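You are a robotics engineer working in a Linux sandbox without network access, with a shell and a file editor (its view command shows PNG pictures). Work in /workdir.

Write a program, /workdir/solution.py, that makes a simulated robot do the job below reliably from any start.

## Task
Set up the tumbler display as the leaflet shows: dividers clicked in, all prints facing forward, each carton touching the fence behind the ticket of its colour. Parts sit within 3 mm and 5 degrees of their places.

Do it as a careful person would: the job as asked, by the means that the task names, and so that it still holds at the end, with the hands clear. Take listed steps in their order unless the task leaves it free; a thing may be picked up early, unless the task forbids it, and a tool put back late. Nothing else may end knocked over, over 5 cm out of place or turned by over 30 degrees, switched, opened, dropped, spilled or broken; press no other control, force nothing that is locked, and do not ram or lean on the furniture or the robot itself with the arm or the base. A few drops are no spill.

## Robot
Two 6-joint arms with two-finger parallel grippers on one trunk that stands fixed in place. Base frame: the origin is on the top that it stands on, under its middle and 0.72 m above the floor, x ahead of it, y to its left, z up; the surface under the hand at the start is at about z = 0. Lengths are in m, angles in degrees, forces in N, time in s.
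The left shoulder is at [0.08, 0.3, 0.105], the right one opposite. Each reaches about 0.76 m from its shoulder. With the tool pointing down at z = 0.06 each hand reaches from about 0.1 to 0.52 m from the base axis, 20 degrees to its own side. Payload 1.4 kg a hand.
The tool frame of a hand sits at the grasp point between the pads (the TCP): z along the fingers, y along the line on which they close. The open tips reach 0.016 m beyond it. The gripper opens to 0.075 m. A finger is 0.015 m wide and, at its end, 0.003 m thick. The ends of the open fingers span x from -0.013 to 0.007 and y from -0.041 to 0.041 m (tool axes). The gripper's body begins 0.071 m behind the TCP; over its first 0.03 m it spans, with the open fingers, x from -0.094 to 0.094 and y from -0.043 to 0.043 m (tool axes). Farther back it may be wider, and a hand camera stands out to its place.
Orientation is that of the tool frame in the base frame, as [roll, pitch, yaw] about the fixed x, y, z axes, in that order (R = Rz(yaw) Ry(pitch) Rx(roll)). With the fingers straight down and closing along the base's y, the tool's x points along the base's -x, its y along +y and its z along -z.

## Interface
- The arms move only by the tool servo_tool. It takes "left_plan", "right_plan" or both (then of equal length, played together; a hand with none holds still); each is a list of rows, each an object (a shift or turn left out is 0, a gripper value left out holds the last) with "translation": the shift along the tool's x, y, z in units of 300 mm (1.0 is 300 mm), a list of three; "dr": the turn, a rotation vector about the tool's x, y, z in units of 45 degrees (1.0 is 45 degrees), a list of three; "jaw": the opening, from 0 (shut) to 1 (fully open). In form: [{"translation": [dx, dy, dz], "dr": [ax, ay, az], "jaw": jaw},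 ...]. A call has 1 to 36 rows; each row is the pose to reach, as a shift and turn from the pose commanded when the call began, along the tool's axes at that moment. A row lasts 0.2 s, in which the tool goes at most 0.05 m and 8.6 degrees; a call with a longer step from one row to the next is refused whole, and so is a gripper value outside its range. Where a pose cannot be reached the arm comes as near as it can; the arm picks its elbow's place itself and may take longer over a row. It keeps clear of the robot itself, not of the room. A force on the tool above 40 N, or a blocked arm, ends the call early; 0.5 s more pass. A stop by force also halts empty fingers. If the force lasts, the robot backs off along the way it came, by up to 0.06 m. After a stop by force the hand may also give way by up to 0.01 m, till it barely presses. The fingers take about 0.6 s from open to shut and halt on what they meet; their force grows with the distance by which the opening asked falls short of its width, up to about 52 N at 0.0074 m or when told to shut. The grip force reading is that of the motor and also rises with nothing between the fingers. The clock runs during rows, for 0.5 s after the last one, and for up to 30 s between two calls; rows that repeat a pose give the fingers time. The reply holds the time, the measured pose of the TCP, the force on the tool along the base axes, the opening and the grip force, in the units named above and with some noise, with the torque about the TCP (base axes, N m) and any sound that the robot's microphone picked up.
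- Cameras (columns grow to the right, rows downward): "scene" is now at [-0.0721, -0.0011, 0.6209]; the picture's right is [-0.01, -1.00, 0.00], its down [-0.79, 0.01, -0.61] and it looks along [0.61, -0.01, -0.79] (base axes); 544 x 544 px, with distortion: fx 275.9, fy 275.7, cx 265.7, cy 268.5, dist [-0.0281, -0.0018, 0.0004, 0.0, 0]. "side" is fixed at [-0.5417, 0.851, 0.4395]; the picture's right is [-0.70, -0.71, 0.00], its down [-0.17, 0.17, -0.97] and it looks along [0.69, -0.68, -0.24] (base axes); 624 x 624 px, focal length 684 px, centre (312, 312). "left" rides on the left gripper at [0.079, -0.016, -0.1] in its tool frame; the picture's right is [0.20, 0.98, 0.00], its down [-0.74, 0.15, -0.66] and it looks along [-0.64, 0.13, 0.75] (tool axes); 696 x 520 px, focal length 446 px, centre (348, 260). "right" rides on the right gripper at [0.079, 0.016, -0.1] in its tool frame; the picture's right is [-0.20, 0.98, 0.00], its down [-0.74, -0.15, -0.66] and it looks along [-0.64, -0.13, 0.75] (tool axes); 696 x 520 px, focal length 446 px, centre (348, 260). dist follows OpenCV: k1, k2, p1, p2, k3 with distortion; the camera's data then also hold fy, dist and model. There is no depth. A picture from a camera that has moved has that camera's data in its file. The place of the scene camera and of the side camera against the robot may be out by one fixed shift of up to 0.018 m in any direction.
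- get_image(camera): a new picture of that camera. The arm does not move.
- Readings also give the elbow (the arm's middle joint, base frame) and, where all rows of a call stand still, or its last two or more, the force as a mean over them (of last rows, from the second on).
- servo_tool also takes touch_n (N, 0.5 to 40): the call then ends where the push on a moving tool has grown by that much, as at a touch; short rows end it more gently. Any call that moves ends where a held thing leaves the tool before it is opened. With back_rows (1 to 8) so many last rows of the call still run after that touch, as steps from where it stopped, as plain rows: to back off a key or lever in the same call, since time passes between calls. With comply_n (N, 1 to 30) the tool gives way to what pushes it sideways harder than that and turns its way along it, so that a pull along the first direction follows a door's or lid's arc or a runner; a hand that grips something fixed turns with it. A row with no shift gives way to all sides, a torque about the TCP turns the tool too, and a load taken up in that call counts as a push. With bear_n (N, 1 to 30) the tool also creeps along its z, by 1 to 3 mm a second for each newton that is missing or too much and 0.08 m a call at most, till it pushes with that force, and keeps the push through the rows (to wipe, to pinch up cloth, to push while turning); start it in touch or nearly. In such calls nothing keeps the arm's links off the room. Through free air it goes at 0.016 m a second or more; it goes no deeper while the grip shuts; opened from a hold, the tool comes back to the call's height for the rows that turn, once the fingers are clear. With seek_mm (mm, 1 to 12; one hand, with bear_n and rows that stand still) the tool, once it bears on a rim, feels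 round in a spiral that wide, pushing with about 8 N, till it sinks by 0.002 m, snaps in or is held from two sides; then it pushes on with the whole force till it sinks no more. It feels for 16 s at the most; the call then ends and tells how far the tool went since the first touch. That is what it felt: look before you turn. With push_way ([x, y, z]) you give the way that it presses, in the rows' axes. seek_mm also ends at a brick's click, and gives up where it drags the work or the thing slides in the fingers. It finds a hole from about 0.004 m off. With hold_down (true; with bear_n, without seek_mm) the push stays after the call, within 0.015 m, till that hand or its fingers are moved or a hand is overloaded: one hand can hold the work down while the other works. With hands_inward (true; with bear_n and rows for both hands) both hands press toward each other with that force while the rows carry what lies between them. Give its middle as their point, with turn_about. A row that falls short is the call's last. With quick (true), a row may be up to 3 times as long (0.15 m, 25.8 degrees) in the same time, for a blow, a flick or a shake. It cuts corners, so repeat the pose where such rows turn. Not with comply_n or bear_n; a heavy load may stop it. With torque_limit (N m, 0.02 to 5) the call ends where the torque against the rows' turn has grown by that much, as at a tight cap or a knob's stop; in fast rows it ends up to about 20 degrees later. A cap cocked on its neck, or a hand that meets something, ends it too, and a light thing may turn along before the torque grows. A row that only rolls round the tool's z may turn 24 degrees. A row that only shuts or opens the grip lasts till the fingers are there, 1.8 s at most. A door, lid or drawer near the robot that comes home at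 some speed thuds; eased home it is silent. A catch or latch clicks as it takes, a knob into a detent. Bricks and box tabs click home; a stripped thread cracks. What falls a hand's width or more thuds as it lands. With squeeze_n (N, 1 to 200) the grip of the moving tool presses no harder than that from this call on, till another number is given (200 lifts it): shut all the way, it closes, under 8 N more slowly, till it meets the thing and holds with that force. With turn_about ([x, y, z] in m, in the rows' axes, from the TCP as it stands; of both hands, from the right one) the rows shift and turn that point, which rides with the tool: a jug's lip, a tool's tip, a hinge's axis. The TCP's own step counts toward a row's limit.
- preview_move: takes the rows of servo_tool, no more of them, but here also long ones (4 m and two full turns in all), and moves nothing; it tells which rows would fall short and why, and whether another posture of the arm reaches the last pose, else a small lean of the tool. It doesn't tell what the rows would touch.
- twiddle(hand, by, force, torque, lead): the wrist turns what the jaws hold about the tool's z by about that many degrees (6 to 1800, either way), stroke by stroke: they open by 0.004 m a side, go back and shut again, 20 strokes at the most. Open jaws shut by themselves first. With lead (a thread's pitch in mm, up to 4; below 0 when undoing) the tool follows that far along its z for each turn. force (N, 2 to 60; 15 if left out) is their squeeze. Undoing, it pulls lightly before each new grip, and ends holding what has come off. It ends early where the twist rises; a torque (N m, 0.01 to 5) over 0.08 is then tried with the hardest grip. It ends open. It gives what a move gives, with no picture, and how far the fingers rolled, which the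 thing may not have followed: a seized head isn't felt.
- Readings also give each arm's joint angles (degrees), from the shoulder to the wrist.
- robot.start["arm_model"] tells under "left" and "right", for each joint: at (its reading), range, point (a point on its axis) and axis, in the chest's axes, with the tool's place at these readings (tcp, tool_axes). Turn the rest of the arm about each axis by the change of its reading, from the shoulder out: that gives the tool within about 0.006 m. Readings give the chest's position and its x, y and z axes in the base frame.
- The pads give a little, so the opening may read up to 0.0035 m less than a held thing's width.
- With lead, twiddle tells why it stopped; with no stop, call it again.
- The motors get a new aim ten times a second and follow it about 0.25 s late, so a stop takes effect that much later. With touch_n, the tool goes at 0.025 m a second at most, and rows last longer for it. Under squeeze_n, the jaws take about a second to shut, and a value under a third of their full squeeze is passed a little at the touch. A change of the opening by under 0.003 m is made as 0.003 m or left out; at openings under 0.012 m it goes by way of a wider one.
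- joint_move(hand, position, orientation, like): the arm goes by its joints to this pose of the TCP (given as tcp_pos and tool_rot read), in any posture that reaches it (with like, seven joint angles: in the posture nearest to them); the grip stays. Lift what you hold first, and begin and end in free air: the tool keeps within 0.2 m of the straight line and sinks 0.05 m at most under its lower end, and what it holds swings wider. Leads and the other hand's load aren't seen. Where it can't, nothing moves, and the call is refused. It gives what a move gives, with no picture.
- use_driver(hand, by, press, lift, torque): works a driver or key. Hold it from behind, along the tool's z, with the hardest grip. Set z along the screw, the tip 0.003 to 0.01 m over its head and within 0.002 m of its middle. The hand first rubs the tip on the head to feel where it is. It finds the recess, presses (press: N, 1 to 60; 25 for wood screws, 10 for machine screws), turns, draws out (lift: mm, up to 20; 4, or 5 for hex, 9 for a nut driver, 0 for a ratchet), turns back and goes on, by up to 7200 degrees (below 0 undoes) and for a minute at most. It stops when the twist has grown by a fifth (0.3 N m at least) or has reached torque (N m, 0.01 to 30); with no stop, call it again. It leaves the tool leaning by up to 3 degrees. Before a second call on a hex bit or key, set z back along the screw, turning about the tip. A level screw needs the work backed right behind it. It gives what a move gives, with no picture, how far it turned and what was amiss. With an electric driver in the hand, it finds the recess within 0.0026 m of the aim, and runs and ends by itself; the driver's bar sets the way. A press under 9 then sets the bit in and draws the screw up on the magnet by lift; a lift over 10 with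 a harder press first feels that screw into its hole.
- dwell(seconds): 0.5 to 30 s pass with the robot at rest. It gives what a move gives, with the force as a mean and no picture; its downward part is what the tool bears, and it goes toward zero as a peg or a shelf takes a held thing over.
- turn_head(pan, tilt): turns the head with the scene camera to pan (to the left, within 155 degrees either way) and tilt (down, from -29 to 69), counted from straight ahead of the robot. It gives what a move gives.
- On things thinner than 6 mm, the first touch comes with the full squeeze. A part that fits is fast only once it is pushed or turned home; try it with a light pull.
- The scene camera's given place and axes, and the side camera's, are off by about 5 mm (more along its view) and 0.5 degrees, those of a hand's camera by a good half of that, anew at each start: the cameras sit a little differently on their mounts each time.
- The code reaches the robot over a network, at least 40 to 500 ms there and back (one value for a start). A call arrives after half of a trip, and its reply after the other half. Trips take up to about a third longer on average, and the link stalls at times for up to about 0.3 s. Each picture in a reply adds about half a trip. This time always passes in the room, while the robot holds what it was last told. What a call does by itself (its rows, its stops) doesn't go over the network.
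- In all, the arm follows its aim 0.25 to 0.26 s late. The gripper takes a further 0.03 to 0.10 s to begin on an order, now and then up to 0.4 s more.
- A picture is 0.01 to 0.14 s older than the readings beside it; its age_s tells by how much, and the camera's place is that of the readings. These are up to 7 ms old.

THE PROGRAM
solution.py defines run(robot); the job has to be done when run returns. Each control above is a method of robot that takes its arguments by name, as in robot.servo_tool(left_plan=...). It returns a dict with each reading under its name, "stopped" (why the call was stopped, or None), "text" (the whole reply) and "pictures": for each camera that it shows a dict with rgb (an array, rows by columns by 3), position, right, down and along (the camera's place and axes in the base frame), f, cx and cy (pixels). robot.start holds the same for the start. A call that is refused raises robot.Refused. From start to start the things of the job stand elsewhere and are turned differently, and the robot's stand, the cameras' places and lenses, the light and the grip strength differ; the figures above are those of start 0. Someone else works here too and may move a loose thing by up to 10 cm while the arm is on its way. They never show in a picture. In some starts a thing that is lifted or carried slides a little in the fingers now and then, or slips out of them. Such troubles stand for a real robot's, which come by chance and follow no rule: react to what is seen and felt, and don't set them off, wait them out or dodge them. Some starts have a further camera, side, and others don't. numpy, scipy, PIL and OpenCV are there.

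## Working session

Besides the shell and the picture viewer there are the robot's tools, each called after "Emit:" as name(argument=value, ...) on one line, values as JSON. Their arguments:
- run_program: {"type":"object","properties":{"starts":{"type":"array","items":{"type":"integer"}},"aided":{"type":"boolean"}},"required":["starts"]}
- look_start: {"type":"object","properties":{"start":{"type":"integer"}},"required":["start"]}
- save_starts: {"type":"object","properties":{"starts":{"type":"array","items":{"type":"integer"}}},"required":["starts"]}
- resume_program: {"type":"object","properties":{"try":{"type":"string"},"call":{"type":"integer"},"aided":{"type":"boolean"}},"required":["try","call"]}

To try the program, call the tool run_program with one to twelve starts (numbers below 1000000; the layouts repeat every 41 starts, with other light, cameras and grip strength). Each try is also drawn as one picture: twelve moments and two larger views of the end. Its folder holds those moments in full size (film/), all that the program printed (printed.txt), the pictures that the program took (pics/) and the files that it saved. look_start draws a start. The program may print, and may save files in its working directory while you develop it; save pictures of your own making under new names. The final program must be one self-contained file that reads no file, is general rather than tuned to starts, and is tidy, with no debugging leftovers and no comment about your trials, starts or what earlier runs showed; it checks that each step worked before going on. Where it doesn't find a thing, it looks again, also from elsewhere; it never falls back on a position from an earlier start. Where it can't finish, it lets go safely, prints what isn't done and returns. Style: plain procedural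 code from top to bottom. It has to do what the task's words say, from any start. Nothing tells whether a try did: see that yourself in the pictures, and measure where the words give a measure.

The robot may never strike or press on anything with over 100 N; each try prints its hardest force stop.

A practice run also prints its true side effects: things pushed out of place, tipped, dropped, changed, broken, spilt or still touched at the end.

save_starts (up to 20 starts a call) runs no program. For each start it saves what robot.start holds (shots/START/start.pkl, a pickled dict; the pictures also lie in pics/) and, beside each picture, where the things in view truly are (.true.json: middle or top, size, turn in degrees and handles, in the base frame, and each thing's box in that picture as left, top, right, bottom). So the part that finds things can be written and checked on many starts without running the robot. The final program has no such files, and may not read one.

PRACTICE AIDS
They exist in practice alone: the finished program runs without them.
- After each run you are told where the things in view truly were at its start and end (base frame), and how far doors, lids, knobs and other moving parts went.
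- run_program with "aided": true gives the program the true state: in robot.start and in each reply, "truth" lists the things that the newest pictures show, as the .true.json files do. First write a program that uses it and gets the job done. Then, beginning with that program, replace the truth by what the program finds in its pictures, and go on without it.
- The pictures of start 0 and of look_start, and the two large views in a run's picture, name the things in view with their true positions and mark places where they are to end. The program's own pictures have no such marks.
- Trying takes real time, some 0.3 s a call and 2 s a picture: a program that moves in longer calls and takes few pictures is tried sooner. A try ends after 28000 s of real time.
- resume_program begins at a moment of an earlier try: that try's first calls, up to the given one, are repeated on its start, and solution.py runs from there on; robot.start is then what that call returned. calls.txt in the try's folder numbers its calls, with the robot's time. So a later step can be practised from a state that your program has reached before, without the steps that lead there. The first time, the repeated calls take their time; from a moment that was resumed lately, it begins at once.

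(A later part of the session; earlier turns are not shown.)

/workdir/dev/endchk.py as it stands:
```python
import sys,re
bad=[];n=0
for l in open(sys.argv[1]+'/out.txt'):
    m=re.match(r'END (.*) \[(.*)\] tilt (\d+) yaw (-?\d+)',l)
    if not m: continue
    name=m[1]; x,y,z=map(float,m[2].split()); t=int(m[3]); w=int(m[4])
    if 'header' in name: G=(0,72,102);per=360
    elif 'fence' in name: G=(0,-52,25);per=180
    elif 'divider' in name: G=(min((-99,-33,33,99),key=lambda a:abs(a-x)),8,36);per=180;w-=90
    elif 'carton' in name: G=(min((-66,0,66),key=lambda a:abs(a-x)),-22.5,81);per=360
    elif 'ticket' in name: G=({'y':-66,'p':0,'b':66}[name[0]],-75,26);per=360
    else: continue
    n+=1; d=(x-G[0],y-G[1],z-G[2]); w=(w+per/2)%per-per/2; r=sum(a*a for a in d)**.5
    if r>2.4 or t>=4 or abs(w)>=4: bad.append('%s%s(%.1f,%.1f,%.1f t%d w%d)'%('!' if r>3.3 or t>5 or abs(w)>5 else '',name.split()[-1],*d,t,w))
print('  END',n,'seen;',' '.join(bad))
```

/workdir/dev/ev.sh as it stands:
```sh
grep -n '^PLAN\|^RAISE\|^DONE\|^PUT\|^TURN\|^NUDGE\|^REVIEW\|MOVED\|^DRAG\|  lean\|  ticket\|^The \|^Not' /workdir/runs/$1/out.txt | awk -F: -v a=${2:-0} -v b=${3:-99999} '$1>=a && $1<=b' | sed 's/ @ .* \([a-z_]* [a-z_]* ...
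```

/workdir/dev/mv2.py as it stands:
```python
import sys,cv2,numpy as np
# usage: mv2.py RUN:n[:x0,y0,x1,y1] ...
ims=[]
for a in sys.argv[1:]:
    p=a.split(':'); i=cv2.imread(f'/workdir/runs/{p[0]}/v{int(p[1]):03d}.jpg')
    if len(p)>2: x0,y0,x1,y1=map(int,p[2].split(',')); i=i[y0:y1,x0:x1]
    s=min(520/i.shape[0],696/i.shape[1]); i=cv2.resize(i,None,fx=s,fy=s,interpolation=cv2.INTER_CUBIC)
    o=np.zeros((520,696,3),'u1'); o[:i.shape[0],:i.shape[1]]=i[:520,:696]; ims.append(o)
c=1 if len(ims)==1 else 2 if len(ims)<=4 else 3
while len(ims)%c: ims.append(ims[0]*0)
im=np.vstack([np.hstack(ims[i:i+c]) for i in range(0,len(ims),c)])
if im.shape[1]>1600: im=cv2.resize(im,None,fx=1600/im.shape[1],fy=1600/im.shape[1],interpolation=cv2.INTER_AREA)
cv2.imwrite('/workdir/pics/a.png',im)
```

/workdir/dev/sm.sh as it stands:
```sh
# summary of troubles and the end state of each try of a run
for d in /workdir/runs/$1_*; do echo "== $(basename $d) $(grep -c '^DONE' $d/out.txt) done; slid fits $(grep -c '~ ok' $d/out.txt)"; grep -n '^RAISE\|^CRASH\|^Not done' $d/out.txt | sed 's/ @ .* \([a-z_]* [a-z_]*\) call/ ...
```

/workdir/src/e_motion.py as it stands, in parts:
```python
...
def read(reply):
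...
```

```bash
cd /workdir/dev; bash sm.sh 043 150 12
```

```text
== 043_start252 5 done; slid fits 1
583:RAISE 1 the fence slipped out of the fingers @ send check_grips 460
632:RAISE 2 no hand can bring the fence to its place @ do_step fetch 511
647:RAISE 3 no hand can bring the fence to its place @ do_step fetch 514
661:RAISE 4 no hand can bring the fence to its place @ do_step fetch 516
675:RAISE 5 no hand can bring the fence to its place @ do_step fetch 518
689:RAISE 6 no hand can bring the fence to its place @ do_step fetch 520
703:RAISE 7 no hand can bring the fence to its place @ do_step fetch 522
717:RAISE 8 no hand can bring the fence to its place @ do_step fetch 524
719:RAISE 9 no hand can bring the fence to its place @ set_up persist 524
720:Not done: the fence at 0 mm, the carton at -66 mm, the carton at 0 mm, the carton at 66 mm, the ticket at -66 mm, the ticket at 0 mm, the ticket a
  END 12 seen; !fence(270.1,-246.4,-2.0 t90 w-45) !carton(-312.3,190.1,-18.0 t0 w-39) !ticket(52.6,317.5,-2.0 t0 w135) !carton(-139.1,357.7,-18.0 t0 w-35) !ticket(-57.3,361.4,-2.0 t0 w135) !carton(-211.2,270.0,-18.0 t0 w75) !ticket(-35.6,273.7,-2.0 t0 w135)
== 043_start262 13 done; slid fits 6
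523:RAISE 1 stopped in row 15 (left hand): the force on the tool passed its limit at 42 N (the readings are from after the stop); the commanded pose i
1250:RAISE 2 the hand met something on its way to the ticket 2 @ take close_on 1122
1545:RAISE 3 the header is not where it was @ close_on lose 1394
  END 12 seen; board(-0.8,-2.5,0.0 t2 w0) carton(2.8,1.0,0.0 t0 w1)
== 043_start281 13 done; slid fits 1
  END 12 seen; 
== 043_start282 5 done; slid fits 1
437:RAISE 1 the fence slipped out of the fingers @ send check_grips 409
462:RAISE 2 the fence is not where it was @ close_on lose 424
491:RAISE 3 the fence is not where it was @ close_on lose 444
518:RAISE 4 the fence is not where it was @ close_on lose 461
670:RAISE 5 the fence is not where it was @ close_on lose 601
697:RAISE 6 the blue carton slipped out of the fingers @ send check_grips 621
730:RAISE 7 no hand can bring the fence to its place @ do_step fetch 648
745:RAISE 8 no hand can bring the fence to its place @ do_step fetch 651
747:RAISE 9 no hand can bring the fence to its place @ set_up persist 651
748:Not done: the fence at 0 mm, the carton at -66 mm, the carton at 0 mm, the carton at 66 mm, the ticket at -66 mm, the ticket at 0 mm, the ticket a
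  END 12 seen; !fence(275.3,32.7,-23.0 t90 w15) !carton(-141.3,-223.2,-18.0 t0 w25) !ticket(-180.1,-68.4,-2.0 t0 w-154) !carton(-123.7,-300.3,-18.0 t0 w-71) !ticket(-301.8,-95.6,-2.0 t0 w-154) !carton(-398.8,-213.1,-18.0 t0 w4) !ticket(-256.3,-41.2,-2.0 t0 w-154)
== 043_start283 12 done; slid fits 3
596:RAISE 1 the pink carton slipped out of the fingers @ send check_grips 564
  END 12 seen; carton(-3.2,-0.6,0.0 t0 w0) carton(-2.6,-0.9,0.0 t0 w0)
== 043_start284 12 done; slid fits 7
567:RAISE 1 the yellow carton does not sit right @ shelve release 524
632:RAISE 2 the yellow carton does not sit right @ shelve release 571
  END 12 seen; 
```

```bash
cd /workdir/dev; sed -n 570,590p ../runs/043_start252/out.txt | cut -c1-200; echo; sed -n 424,442p ../runs/043_start282/out.txt | cut -c1-200; echo; sed -n 686,700p ../runs/043_start282/out.txt | cut -c1-200; echo;  sed -n 583,600p ../runs/043_start283/out.txt | cut -c1-200; grep -c 'slipped' ../runs/03*/out.txt | grep -v ':0'
```

```text
    v166 scene pink carton ok 0.79/191 z=0.2 [0.0 -0.0 -0.0 | -0.0 -0.0 -0.0]
    v166 scene blue carton ok 0.90/231 z=0.1 [0.0 -0.0 -0.0 | -0.0 0.0 -0.0]
  deck ease [0.53 0.53 0.53 0.53 0.27 0.27 0.12] 0.7775162176419789
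PLAN fence 0 0.6430133164673191 left [-66.0 0.0 32.4 | 0.0 165.0 0.0]
    travel left 0 gap [47 98 60 44 21] [21.0] [-5 -11 124 65 15 84] [0]
    v167 left  header rack ok 0.83/229 z=1.7 [-0.8 -1.3 -3.5 | 0.4 0.5 0.2]
    v167 left  fence ok 0.87/102 z=1.2 [-0.1 0.3 -0.2 | -3.6 -0.2 0.0]
    v168 left  header rack ok 0.80/253 z=1.4 [1.6 -0.4 -0.1 | 0.0 -0.1 -0.2]
    v168 left  fence ok 0.84/111 z=0.7 [-0.0 -0.0 -0.3 | -0.1 -0.1 0.0]
  gripped 0.0022 [-1.3 0.1 -2.9 | -4.6 0.4 1.4]
    v169 left  fence~ MISS 0.39/55 z=2.2 [-0.3 -0.6 -19.1 | -0.5 -0.3 0.0]
  ways [16.4 17.6 1.8 12.3] -1 1 [2.4 3.5]
    travel left 1 gap [16 79 90 72 -0] [-0.5] [-62 34 69 56 -2 -19] [0]
RAISE 1 the fence slipped out of the fingers @ find_slot approach travel drive send check_grips call 460
Trouble: the fence slipped out of the fingers
    travel left 0 gap [64 107 122 119 52] [51.9] [25 -30 72 48 0 0] [0]
    v170 scene deck ok 0.65/612 z=0.1 [0.0 -0.0 0.0 | 0.0 -0.0 -0.0]
    v170 scene leaflet stand ok 0.84/486 z=0.4 [-0.0 -0.0 0.0 | 0.0 -0.0 -0.0]
    v170 scene yellow carton ok 0.93/230 z=0.4 [-0.0 -0.0 0.0 | 0.0 0.0 -0.0]
    v170 scene pink carton ok 0.82/191 z=0.1 [0.0 0.0 -0.0 | -0.0 -0.0 -0.0]
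    v170 scene blue carton ok 0.90/231 z=0.1 [0.0 -0.0 -0.0 | -0.0 0.0 0.0]

    v130 scene blue carton MISS 0.00/0 z=0.0 [0.0 0.0 0.0 | -0.0 0.0 0.0]
  deck ease [0.80 0.80 0.80 0.80 0.80 0.80 0.80] 1.0
PLAN fence 0 0.840112734526836 left [49.5 0.0 34.0 | 0.0 180.0 0.0]
    travel right 2 gap [57 66 116 123 52] [31.8] [-25 -30 72 48 0 0] [0]
    travel left 0 gap [54 124 127 124 23] [22.6] [-15 25 85 70 0 76] [0]
    v131 left  header rack ok 0.89/150 z=1.3 [-4.2 -2.0 -3.1 | 0.0 0.8 -0.4]
    v131 left  fence ok 0.81/55 z=0.1 [0.1 -0.0 0.0 | 0.0 -0.0 0.0]
    v132 left  header rack ok 0.83/145 z=1.6 [-0.8 0.0 0.1 | 0.3 0.2 0.2]
    v132 left  fence ok 0.86/59 z=0.6 [-0.1 -0.0 -0.1 | 0.1 0.0 0.0]
  gripped 0.0021 [-0.5 1.5 0.2 | -0.5 -0.2 0.2]
    v133 left  fence ok 0.96/36 z=0.7 [0.3 -0.0 -1.7 | 0.2 -0.4 0.1]
  ways [8.6 6.5 12.7 2.2] 1 -1 [2.4 3.5]
    travel left 2 gap [10 73 114 75 2] [2.2] [-70 33 72 76 -7 39] [0]
RAISE 1 the fence slipped out of the fingers @ find_slot approach travel drive send check_grips call 409
Trouble: the fence slipped out of the fingers
    travel left 0 gap [87 127 126 123 52] [51.9] [25 -30 72 48 0 0] [0]
    v134 scene deck ok 0.75/600 z=0.2 [0.0 0.0 0.0 | 0.0 -0.0 -0.0]
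    v134 scene leaflet stand ok 0.93/352 z=0.3 [0.0 -0.1 0.1 | 0.0 0.0 -0.0]
    v134 scene yellow carton ok 0.91/231 z=0.1 [0.0 -0.0 0.1 | 0.0 -0.0 -0.0]

  deck ease [0.00 0.00 0.00 0.00 0.00 0.00 0.00] 0.0
TURN blue carton right [238.4 -504.6 0.0 | 0.0 0.0 -43.6]
    travel left 0 gap [78 124 122 120 52] [51.9] [25 -30 72 48 0 0] [0]
    travel right 0 gap [49 123 126 105 16] [15.7] [23 12 84 67 15 39] [0]
    v233 right blue carton ok 0.98/102 z=1.7 [0.6 -3.3 -5.5 | -1.2 -0.1 -0.7]
    travel right 3 gap [30 48 66 61 16] [15.7] [23 12 84 67 15 39] [0]
    v234 right blue carton ok 0.98/136 z=0.4 [-0.0 0.1 -0.2 | -0.1 -0.0 -0.3]
    v235 right blue carton ok 0.95/131 z=1.3 [1.2 -1.5 0.0 | -0.1 -0.1 -0.1]
  gripped 0.0554 [6.5 4.6 1.6 | -0.2 1.0 -0.3]
    v236 right blue carton ok 0.86/89 z=0.6 [-0.4 -0.0 0.4 | 0.1 0.6 0.1]
    travel right 1 gap [24 38 53 51 37] [23.9] [-49 -12 116 55 -2 -5] [0]
RAISE 6 the blue carton slipped out of the fingers @ move_carton set_down travel drive send check_grips call 621
Trouble: the blue carton slipped out of the fingers
    travel right 0 gap [103 106 91 74 52] [51.9] [-25 -30 72 48 0 0] [0]
    v237 scene deck ok 0.74/588 z=0.2 [0.0 0.0 0.0 | 0.0 -0.0 0.0]

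    v182 scene pink carton ok 0.86/59 z=0.7 [4.1 -1.1 1.5 | -0.2 -0.5 -0.2]
  set [1.1 0.4 -1.1 | -0.1 0.0 0.1] [ 3.8 -1.6  3.8]
    v183 right pink carton ok 0.93/124 z=0.9 [-0.0 2.3 -2.1 | 0.3 -0.1 0.0]
    v184 scene pink carton ok 0.79/61 z=0.5 [-1.1 0.5 -0.0 | 0.0 -0.0 -0.1]
PLAN pink carton 0 1.0424912251467204 right [0.0 0.0 89.0 | 0.0 150.0 0.0]
    travel right 1 gap [9 126 124 124 13] [9.3] [-42 1 99 60 -22 -45] [0]
    v185 right pink carton ok 0.91/107 z=1.3 [1.9 0.7 0.6 | -0.1 -0.6 0.3]
    travel right 3 gap [27 74 69 39 13] [13.1] [-42 1 99 60 -22 -45] [0]
    v186 right pink carton ok 0.93/122 z=0.3 [0.5 -0.1 0.1 | -0.0 -0.1 0.0]
    v187 right pink carton ok 0.82/128 z=1.4 [1.1 0.7 -0.1 | -0.0 0.1 0.3]
  gripped 0.0554 [1.6 1.1 1.7 | -0.1 0.1 0.4]
    v188 right pink carton ok 0.88/74 z=1.0 [0.9 -0.4 0.6 | -0.1 0.2 0.2]
    travel right 1 gap [26 69 79 51 21] [21.2] [16 3 88 70 9 24] [0]
RAISE 1 the pink carton slipped out of the fingers @ find_lane approach travel drive send check_grips call 564
Trouble: the pink carton slipped out of the fingers
    travel right 0 gap [126 125 123 100 52] [51.9] [-25 -30 72 48 0 0] [0]
    v189 scene deck ok 0.60/452 z=0.1 [0.0 0.0 -0.0 | 0.0 -0.0 -0.0]
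    v189 scene leaflet stand ok 0.92/554 z=0.3 [0.0 -0.0 0.0 | 0.0 -0.0 -0.0]
```

```bash
cd /workdir/dev; cat > an59.py <<'E'
import pickle,sys
for run,call in (('043_start252',460),('043_start282',409),('043_start282',621),('043_start283',564)):
    log=pickle.load(open(f'../runs/{run}/log.pkl','rb'))
    for i,m in enumerate(log):
        r=m[-1]; h=m[1]
        if r['stopped'] and 'left the' in r['stopped'] or 'thud' in r['text'] and 0:
            print(run,i)
            for k in log[i-2:i+1]:
                r=k[-1]; print('  ',len(k[2]),k[4],k[5],r['time'],r[h+'_tcp_pos'],r[h+'_gripper_width'],r[h+'_gripper_force'],r['stopped'],[x for x in r['text'].splitlines() if 'heard' in x])
E
python3 an59.py; python3 mv2.py 043_start252:169 043_start252:170 043_start282:133 043_start282:134
```

```text
043_start252 311
   4 0 {'squeeze_n': 200} 842.8 [0.2873, 0.2652, 0.0396] 0.0022 53.0 None []
   7 None {} 844.8 [0.2835, 0.2655, 0.0751] 0.0031 0.0 None []
   18 None {} 846.2 [0.2844, 0.264, 0.0779] 0.0 40.8 stopped in row 1 (left hand): the held thing left the tool; the commanded pose is now the measured one []
043_start282 297
   4 0 {'squeeze_n': 200} 613.0 [0.4396, 0.2455, 0.0401] 0.0021 50.1 None []
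   6 None {} 614.6 [0.4346, 0.2445, 0.0726] 0.0021 49.5 None []
   18 None {} 616.7 [0.3885, 0.1715, 0.1752] 0.0 37.5 stopped in row 5 (left hand): the held thing left the tool; the commanded pose is now the measured one []
043_start282 405
   4 0 {'squeeze_n': 9} 921.5 [0.4384, -0.1613, 0.0912] 0.0554 6.4 None []
   7 None {} 923.3 [0.4326, -0.16, 0.1182] 0.0554 6.6 None []
   16 None {} 926.6 [0.3535, -0.257, 0.28] 0.0301 0.2 stopped in row 7 (right hand): the held thing left the tool; the commanded pose is now the measured one []
043_start282 297
   4 0 {'squeeze_n': 200} 613.0 [0.4396, 0.2455, 0.0401] 0.0021 50.1 None []
   6 None {} 614.6 [0.4346, 0.2445, 0.0726] 0.0021 49.5 None []
   18 None {} 616.7 [0.3885, 0.1715, 0.1752] 0.0 37.5 stopped in row 5 (left hand): the held thing left the tool; the commanded pose is now the measured one []
043_start282 405
   4 0 {'squeeze_n': 9} 921.5 [0.4384, -0.1613, 0.0912] 0.0554 6.4 None []
   7 None {} 923.3 [0.4326, -0.16, 0.1182] 0.0554 6.6 None []
   16 None {} 926.6 [0.3535, -0.257, 0.28] 0.0301 0.2 stopped in row 7 (right hand): the held thing left the tool; the commanded pose is now the measured one []
043_start283 396
   4 0 {'squeeze_n': 9} 988.1 [0.3624, -0.4836, 0.0835] 0.0554 8.1 None []
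   6 None {} 989.9 [0.3621, -0.4834, 0.1113] 0.0554 8.3 None []
   17 None {} 993.9 [0.4202, -0.2854, 0.2334] 0.0359 0.1 stopped in row 10 (right hand): the held thing left the tool; the commanded pose is now the measured one []
```

View /workdir/pics/a.png

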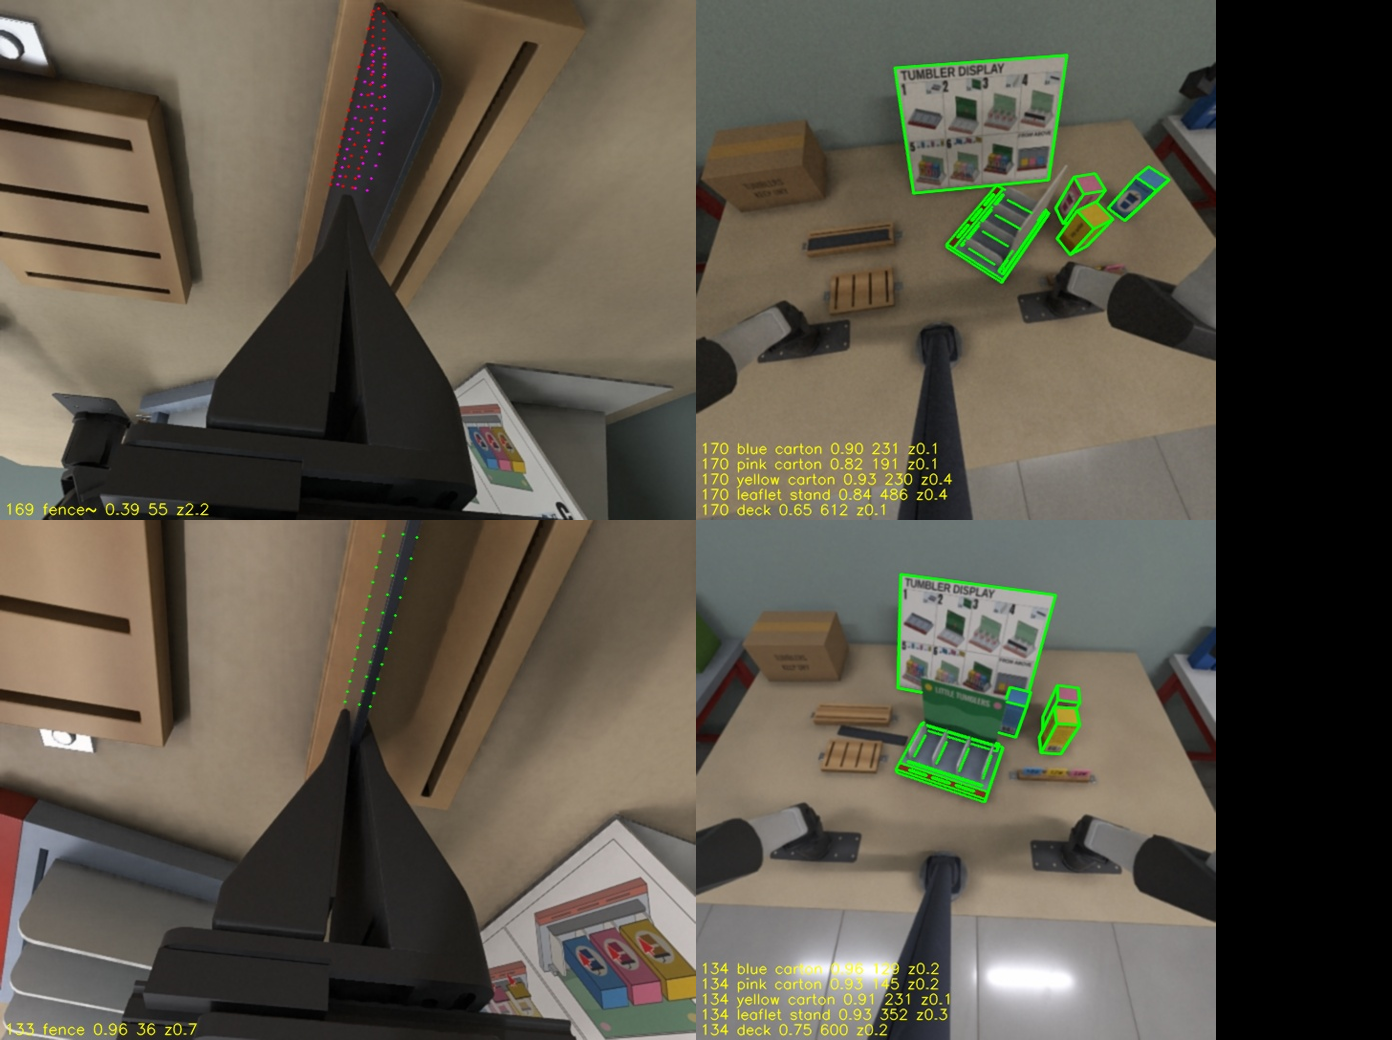

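```bash
cd /workdir/dev; cat > an60.py <<'E'
import pickle,sys,glob,os,re
tot=0
for d in sorted(glob.glob('../runs/0[234]*')):
    try: log=pickle.load(open(d+'/log.pkl','rb')); out=open(d+'/out.txt').read()
    except Exception: continue
    n=len(re.findall('^  gripped',out,re.M)); tot+=n
    ev=[(i,m[-1][m[1]+'_gripper_width']) for i,m in enumerate(log) if m[0]=='move' and m[-1]['stopped'] and 'left the' in m[-1]['stopped']]
    sl=[(a,round(float(b))) for a,b in re.findall(r'v\d+ \w+ +([a-z]+(?: carton)?)[ \d]*~ ok [^\[]*\[\S+ \S+ (\S+)',out) if abs(float(b))>5]
    if ev or sl: print(d[8:],n,'left',ev[:4],'slid',sl[:6])
print(tot)
E
python3 an60.py | cut -c1-190; ls -d ../runs/0[234]* | wc -l
```

```text
025_start44 20 left [] slid [('pink carton', 22), ('pink carton', 5), ('pink carton', -6)]
025_start56 4 left [] slid [('divider', 34), ('divider', -38)]
026_start207 27 left [(42, 0.0), (92, 0.0)] slid [('ticket', -6)]
026_start220 66 left [] slid [('header', -11)]
027_start205 2 left [] slid [('header', -24)]
027_start208 21 left [(1679, 0.0064), (1692, 0.0062)] slid []
028_start205 16 left [] slid [('yellow carton', -6)]
028_start212 17 left [] slid [('divider', -5), ('blue carton', -6)]
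029_start247 23 left [(577, 0.0072), (714, 0.0072)] slid []
029_start250 11 left [(19, 0.0346), (660, 0.0256)] slid []
029_start256 21 left [(662, 0.007)] slid []
029_start257 15 left [(510, 0.0368)] slid [('fence', -6), ('yellow carton', -5), ('pink carton', -5), ('pink carton', 11), ('pink carton', 10)]
031_start258 27 left [(100, 0.0), (853, 0.0075), (861, 0.0065)] slid []
031_start260 17 left [] slid [('ticket', -7)]
031_start263 26 left [(827, 0.007)] slid []
031_start264 15 left [(799, 0.007)] slid []
031_start265 9 left [(77, 0.0289)] slid []
033_start263 4 left [(30, 0.0)] slid []
035_start267 17 left [] slid [('blue carton', 17)]
035_start269 19 left [(44, 0.0)] slid [('divider', -7)]
036_start275 17 left [(39, 0.0)] slid []
039_start251 18 left [] slid [('yellow carton', 6), ('pink carton', 6), ('pink carton', 8), ('pink carton', 12)]
039_start252 11 left [] slid [('fence', -17), ('yellow carton', -21)]
039_start278 22 left [] slid [('pink carton', -6)]
042_start251 2 left [] slid [('pink carton', -6)]
043_start252 12 left [(311, 0.0)] slid []
043_start282 15 left [(297, 0.0), (405, 0.0301)] slid [('divider', -6)]
043_start283 20 left [(396, 0.0359)] slid []
043_start284 21 left [] slid [('yellow carton', -6), ('yellow carton', 6), ('yellow carton', -5), ('yellow carton', 7), ('yellow carton', -7), ('blue carton', -5)]
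982
74
```

```bash
cd /workdir/dev; bash ev.sh 043_start283 540 1000 | head -40; grep -n 'seat .*carton\|TRUE .*carton' ../runs/043_start283/out.txt | tail -32 | cut -c1-120
```

```text
545:  MOVED ('front fence', 0) [-0.9 -51.8 0.0] -> [-0.6 -53.8 7.0] v 167
564:DONE yellow carton [-2.2 -0.8 -0.1 | 0.7 -0.1 -0.2]
573:TURN pink carton right [367.3 -493.5 0.0 | 0.0 0.0 7.6]
587:PLAN pink carton 0 1.04 right [0.0 0.0 89.0 | 0.0 150.0 0.0]
596:RAISE 1 the pink carton slipped out of the fingers @ send check_grips 564
619:TURN pink carton right [335.5 298.4 0.0 | 0.0 0.0 167.7]
633:TURN pink carton left [231.1 195.1 0.0 | 0.0 0.0 70.3]
646:PLAN pink carton 0 1.04 right [0.0 0.0 89.0 | 0.0 150.0 0.0]
756:  MOVED ('little tumbler carton', 0) [-3.3 -23.8 2.0] -> [-0.5 -22.4 0.0] v 240
762:DONE pink carton [-0.2 0.5 0.1 | 0.2 0.2 -1.1]
770:TURN blue carton right [341.7 -364.8 0.0 | 0.0 0.0 74.1]
782:PLAN blue carton 66 0.71 right [0.0 0.0 89.7 | 0.0 157.5 0.0]
856:DONE blue carton [-0.8 -1.4 -0.1 | 0.1 -0.2 0.6]
890:REVIEW carton []
902:NUDGE fence right [12.5 -18.4 42.5 | 5.9 159.3 47.2] 1.0
925:  MOVED ('front fence', 0) [-0.6 -53.8 7.0] -> [-0.8 -52.8 3.0] v 290
939:  lean fence True [1.1] 0.07
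945:  lean fence True [1.0] 0.07
947:REVIEW fence []
950:  ticket ticket 1 blue [0.0 0.0 0.9] [0.99 0.00 -0.99 0.00]
951:  ticket ticket 2 yellow [1.0 0.0 0.0] [0.89 0.00 -0.89 0.00]
952:  ticket ticket 3 pink [0.0 2.0 0.0] [1.06 0.00 -1.06 0.00]
954:PLAN ticket 2 -66 0.93 right [0.0 0.0 37.0 | 0.0 180.0 0.0]
971:    v301 left  ticket 2 ok 0.70/55 z=0.9 [-0.2 0.2 1.4 | -0.1 -0.2 -0.1]
977:    v304 left  ticket 2 ok 0.79/58 z=0.6 [0.4 0.0 -0.2 | 0.0 -0.1 0.0]
994:  lean ticket 2 True [-3.1] 0.02
998:  lean ticket 2 True [-3.0] 0.02
750:  TRUE pink carton in deck [-4.1 -25.0 82.0] believed [1.1 -28.7 85.5] tilt 3 yaw 0 [0.018, 0.147]
760:  seat pink carton [-0.2 0.5 0.1 | 0.2 0.2 -1.1]
761:  TRUE pink carton in deck [-0.5 -22.4 81.0] believed [0.0 -22.2 80.6] tilt 0 yaw -1 [0.018, 0.143]
798:  TRUE blue carton in deck [85.2 -13.8 161.0] believed [88.1 -17.2 157.4] tilt 10 yaw 1 [0.095, 0.228]
807:  TRUE blue carton in deck [70.6 -11.1 143.0] believed [73.6 -15.0 139.2] tilt 9 yaw 0 [0.077, 0.21]
819:  TRUE blue carton in deck [63.1 -8.2 92.0] believed [66.0 -12.5 88.2] tilt 2 yaw 1 [0.028, 0.156]
826:  TRUE blue carton in deck [63.1 -8.2 92.0] believed [66.1 -27.3 77.2] tilt 2 yaw 1 [0.028, 0.156]
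835:  TRUE blue carton in deck [63.4 -23.4 81.0] believed [64.7 -25.3 77.7] tilt 1 yaw 1 [0.018, 0.144]
845:  seat blue carton [-2.4 1.3 -0.4 | 0.5 -0.1 -0.3]
846:  TRUE blue carton in deck [63.4 -23.4 81.0] believed [63.5 -21.8 80.1] tilt 0 yaw 0 [0.018, 0.143]
854:  seat blue carton [-0.8 -1.4 -0.1 | 0.1 -0.2 0.6]
855:  TRUE blue carton in deck [63.4 -23.4 81.0] believed [64.9 -24.0 80.4] tilt 0 yaw 0 [0.018, 0.143]
868:  seat yellow carton [-2.7 -0.4 0.5 | -0.2 0.1 0.1]
869:  TRUE yellow carton in deck [-69.2 -23.1 81.0] believed [-68.6 -22.7 81.0] tilt 0 yaw 0 [0.018, 0.143]
878:  seat pink carton [0.1 0.5 0.8 | 0.1 0.1 -0.8]
879:  TRUE pink carton in deck [-0.5 -22.4 81.0] believed [0.2 -22.1 81.3] tilt 0 yaw -1 [0.018, 0.143]
888:  seat blue carton [-1.6 -0.1 0.0 | -0.2 0.0 0.4]
889:  TRUE blue carton in deck [63.4 -23.4 81.0] believed [64.4 -22.3 80.5] tilt 0 yaw 0 [0.018, 0.143]
1239:  seat yellow carton [-2.6 -0.2 0.2 | -0.1 -0.1 -0.0]
1240:  TRUE yellow carton in deck [-69.2 -23.1 81.0] believed [-68.7 -22.6 80.7] tilt 0 yaw 0 [0.018, 0.143]
1252:  seat pink carton [0.1 0.8 0.1 | 0.1 -0.1 -1.3]
1253:  TRUE pink carton in deck [-0.5 -22.4 81.0] believed [-0.0 -21.8 80.6] tilt 0 yaw -1 [0.018, 0.143]
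1265:  seat blue carton [-1.6 0.8 -0.3 | 0.3 -0.2 0.4]
1266:  TRUE blue carton in deck [63.4 -23.4 81.0] believed [64.2 -22.0 80.2] tilt 0 yaw 0 [0.018, 0.143]
1405:  seat yellow carton [-1.7 0.2 0.1 | -0.1 -0.6 0.1]
1406:  TRUE yellow carton in deck [-69.2 -23.1 81.0] believed [-68.4 -22.2 80.6] tilt 0 yaw 0 [0.018, 0.143]
1418:  seat pink carton [-0.1 0.5 0.3 | 0.0 -0.0 -0.8]
1419:  TRUE pink carton in deck [-0.5 -22.4 81.0] believed [-0.1 -22.0 80.8] tilt 0 yaw -1 [0.018, 0.143]
1431:  seat blue carton [-0.8 2.4 -0.3 | -0.2 -0.3 -0.4]
1432:  TRUE blue carton in deck [63.4 -23.4 81.0] believed [64.9 -19.9 80.2] tilt 0 yaw 0 [0.018, 0.143]
1443:  seat blue carton [-1.3 0.4 -0.1 | 0.1 -0.3 0.6]
1444:  TRUE blue carton in deck [63.4 -23.4 81.0] believed [64.3 -22.2 80.4] tilt 0 yaw 0 [0.018, 0.143]
```

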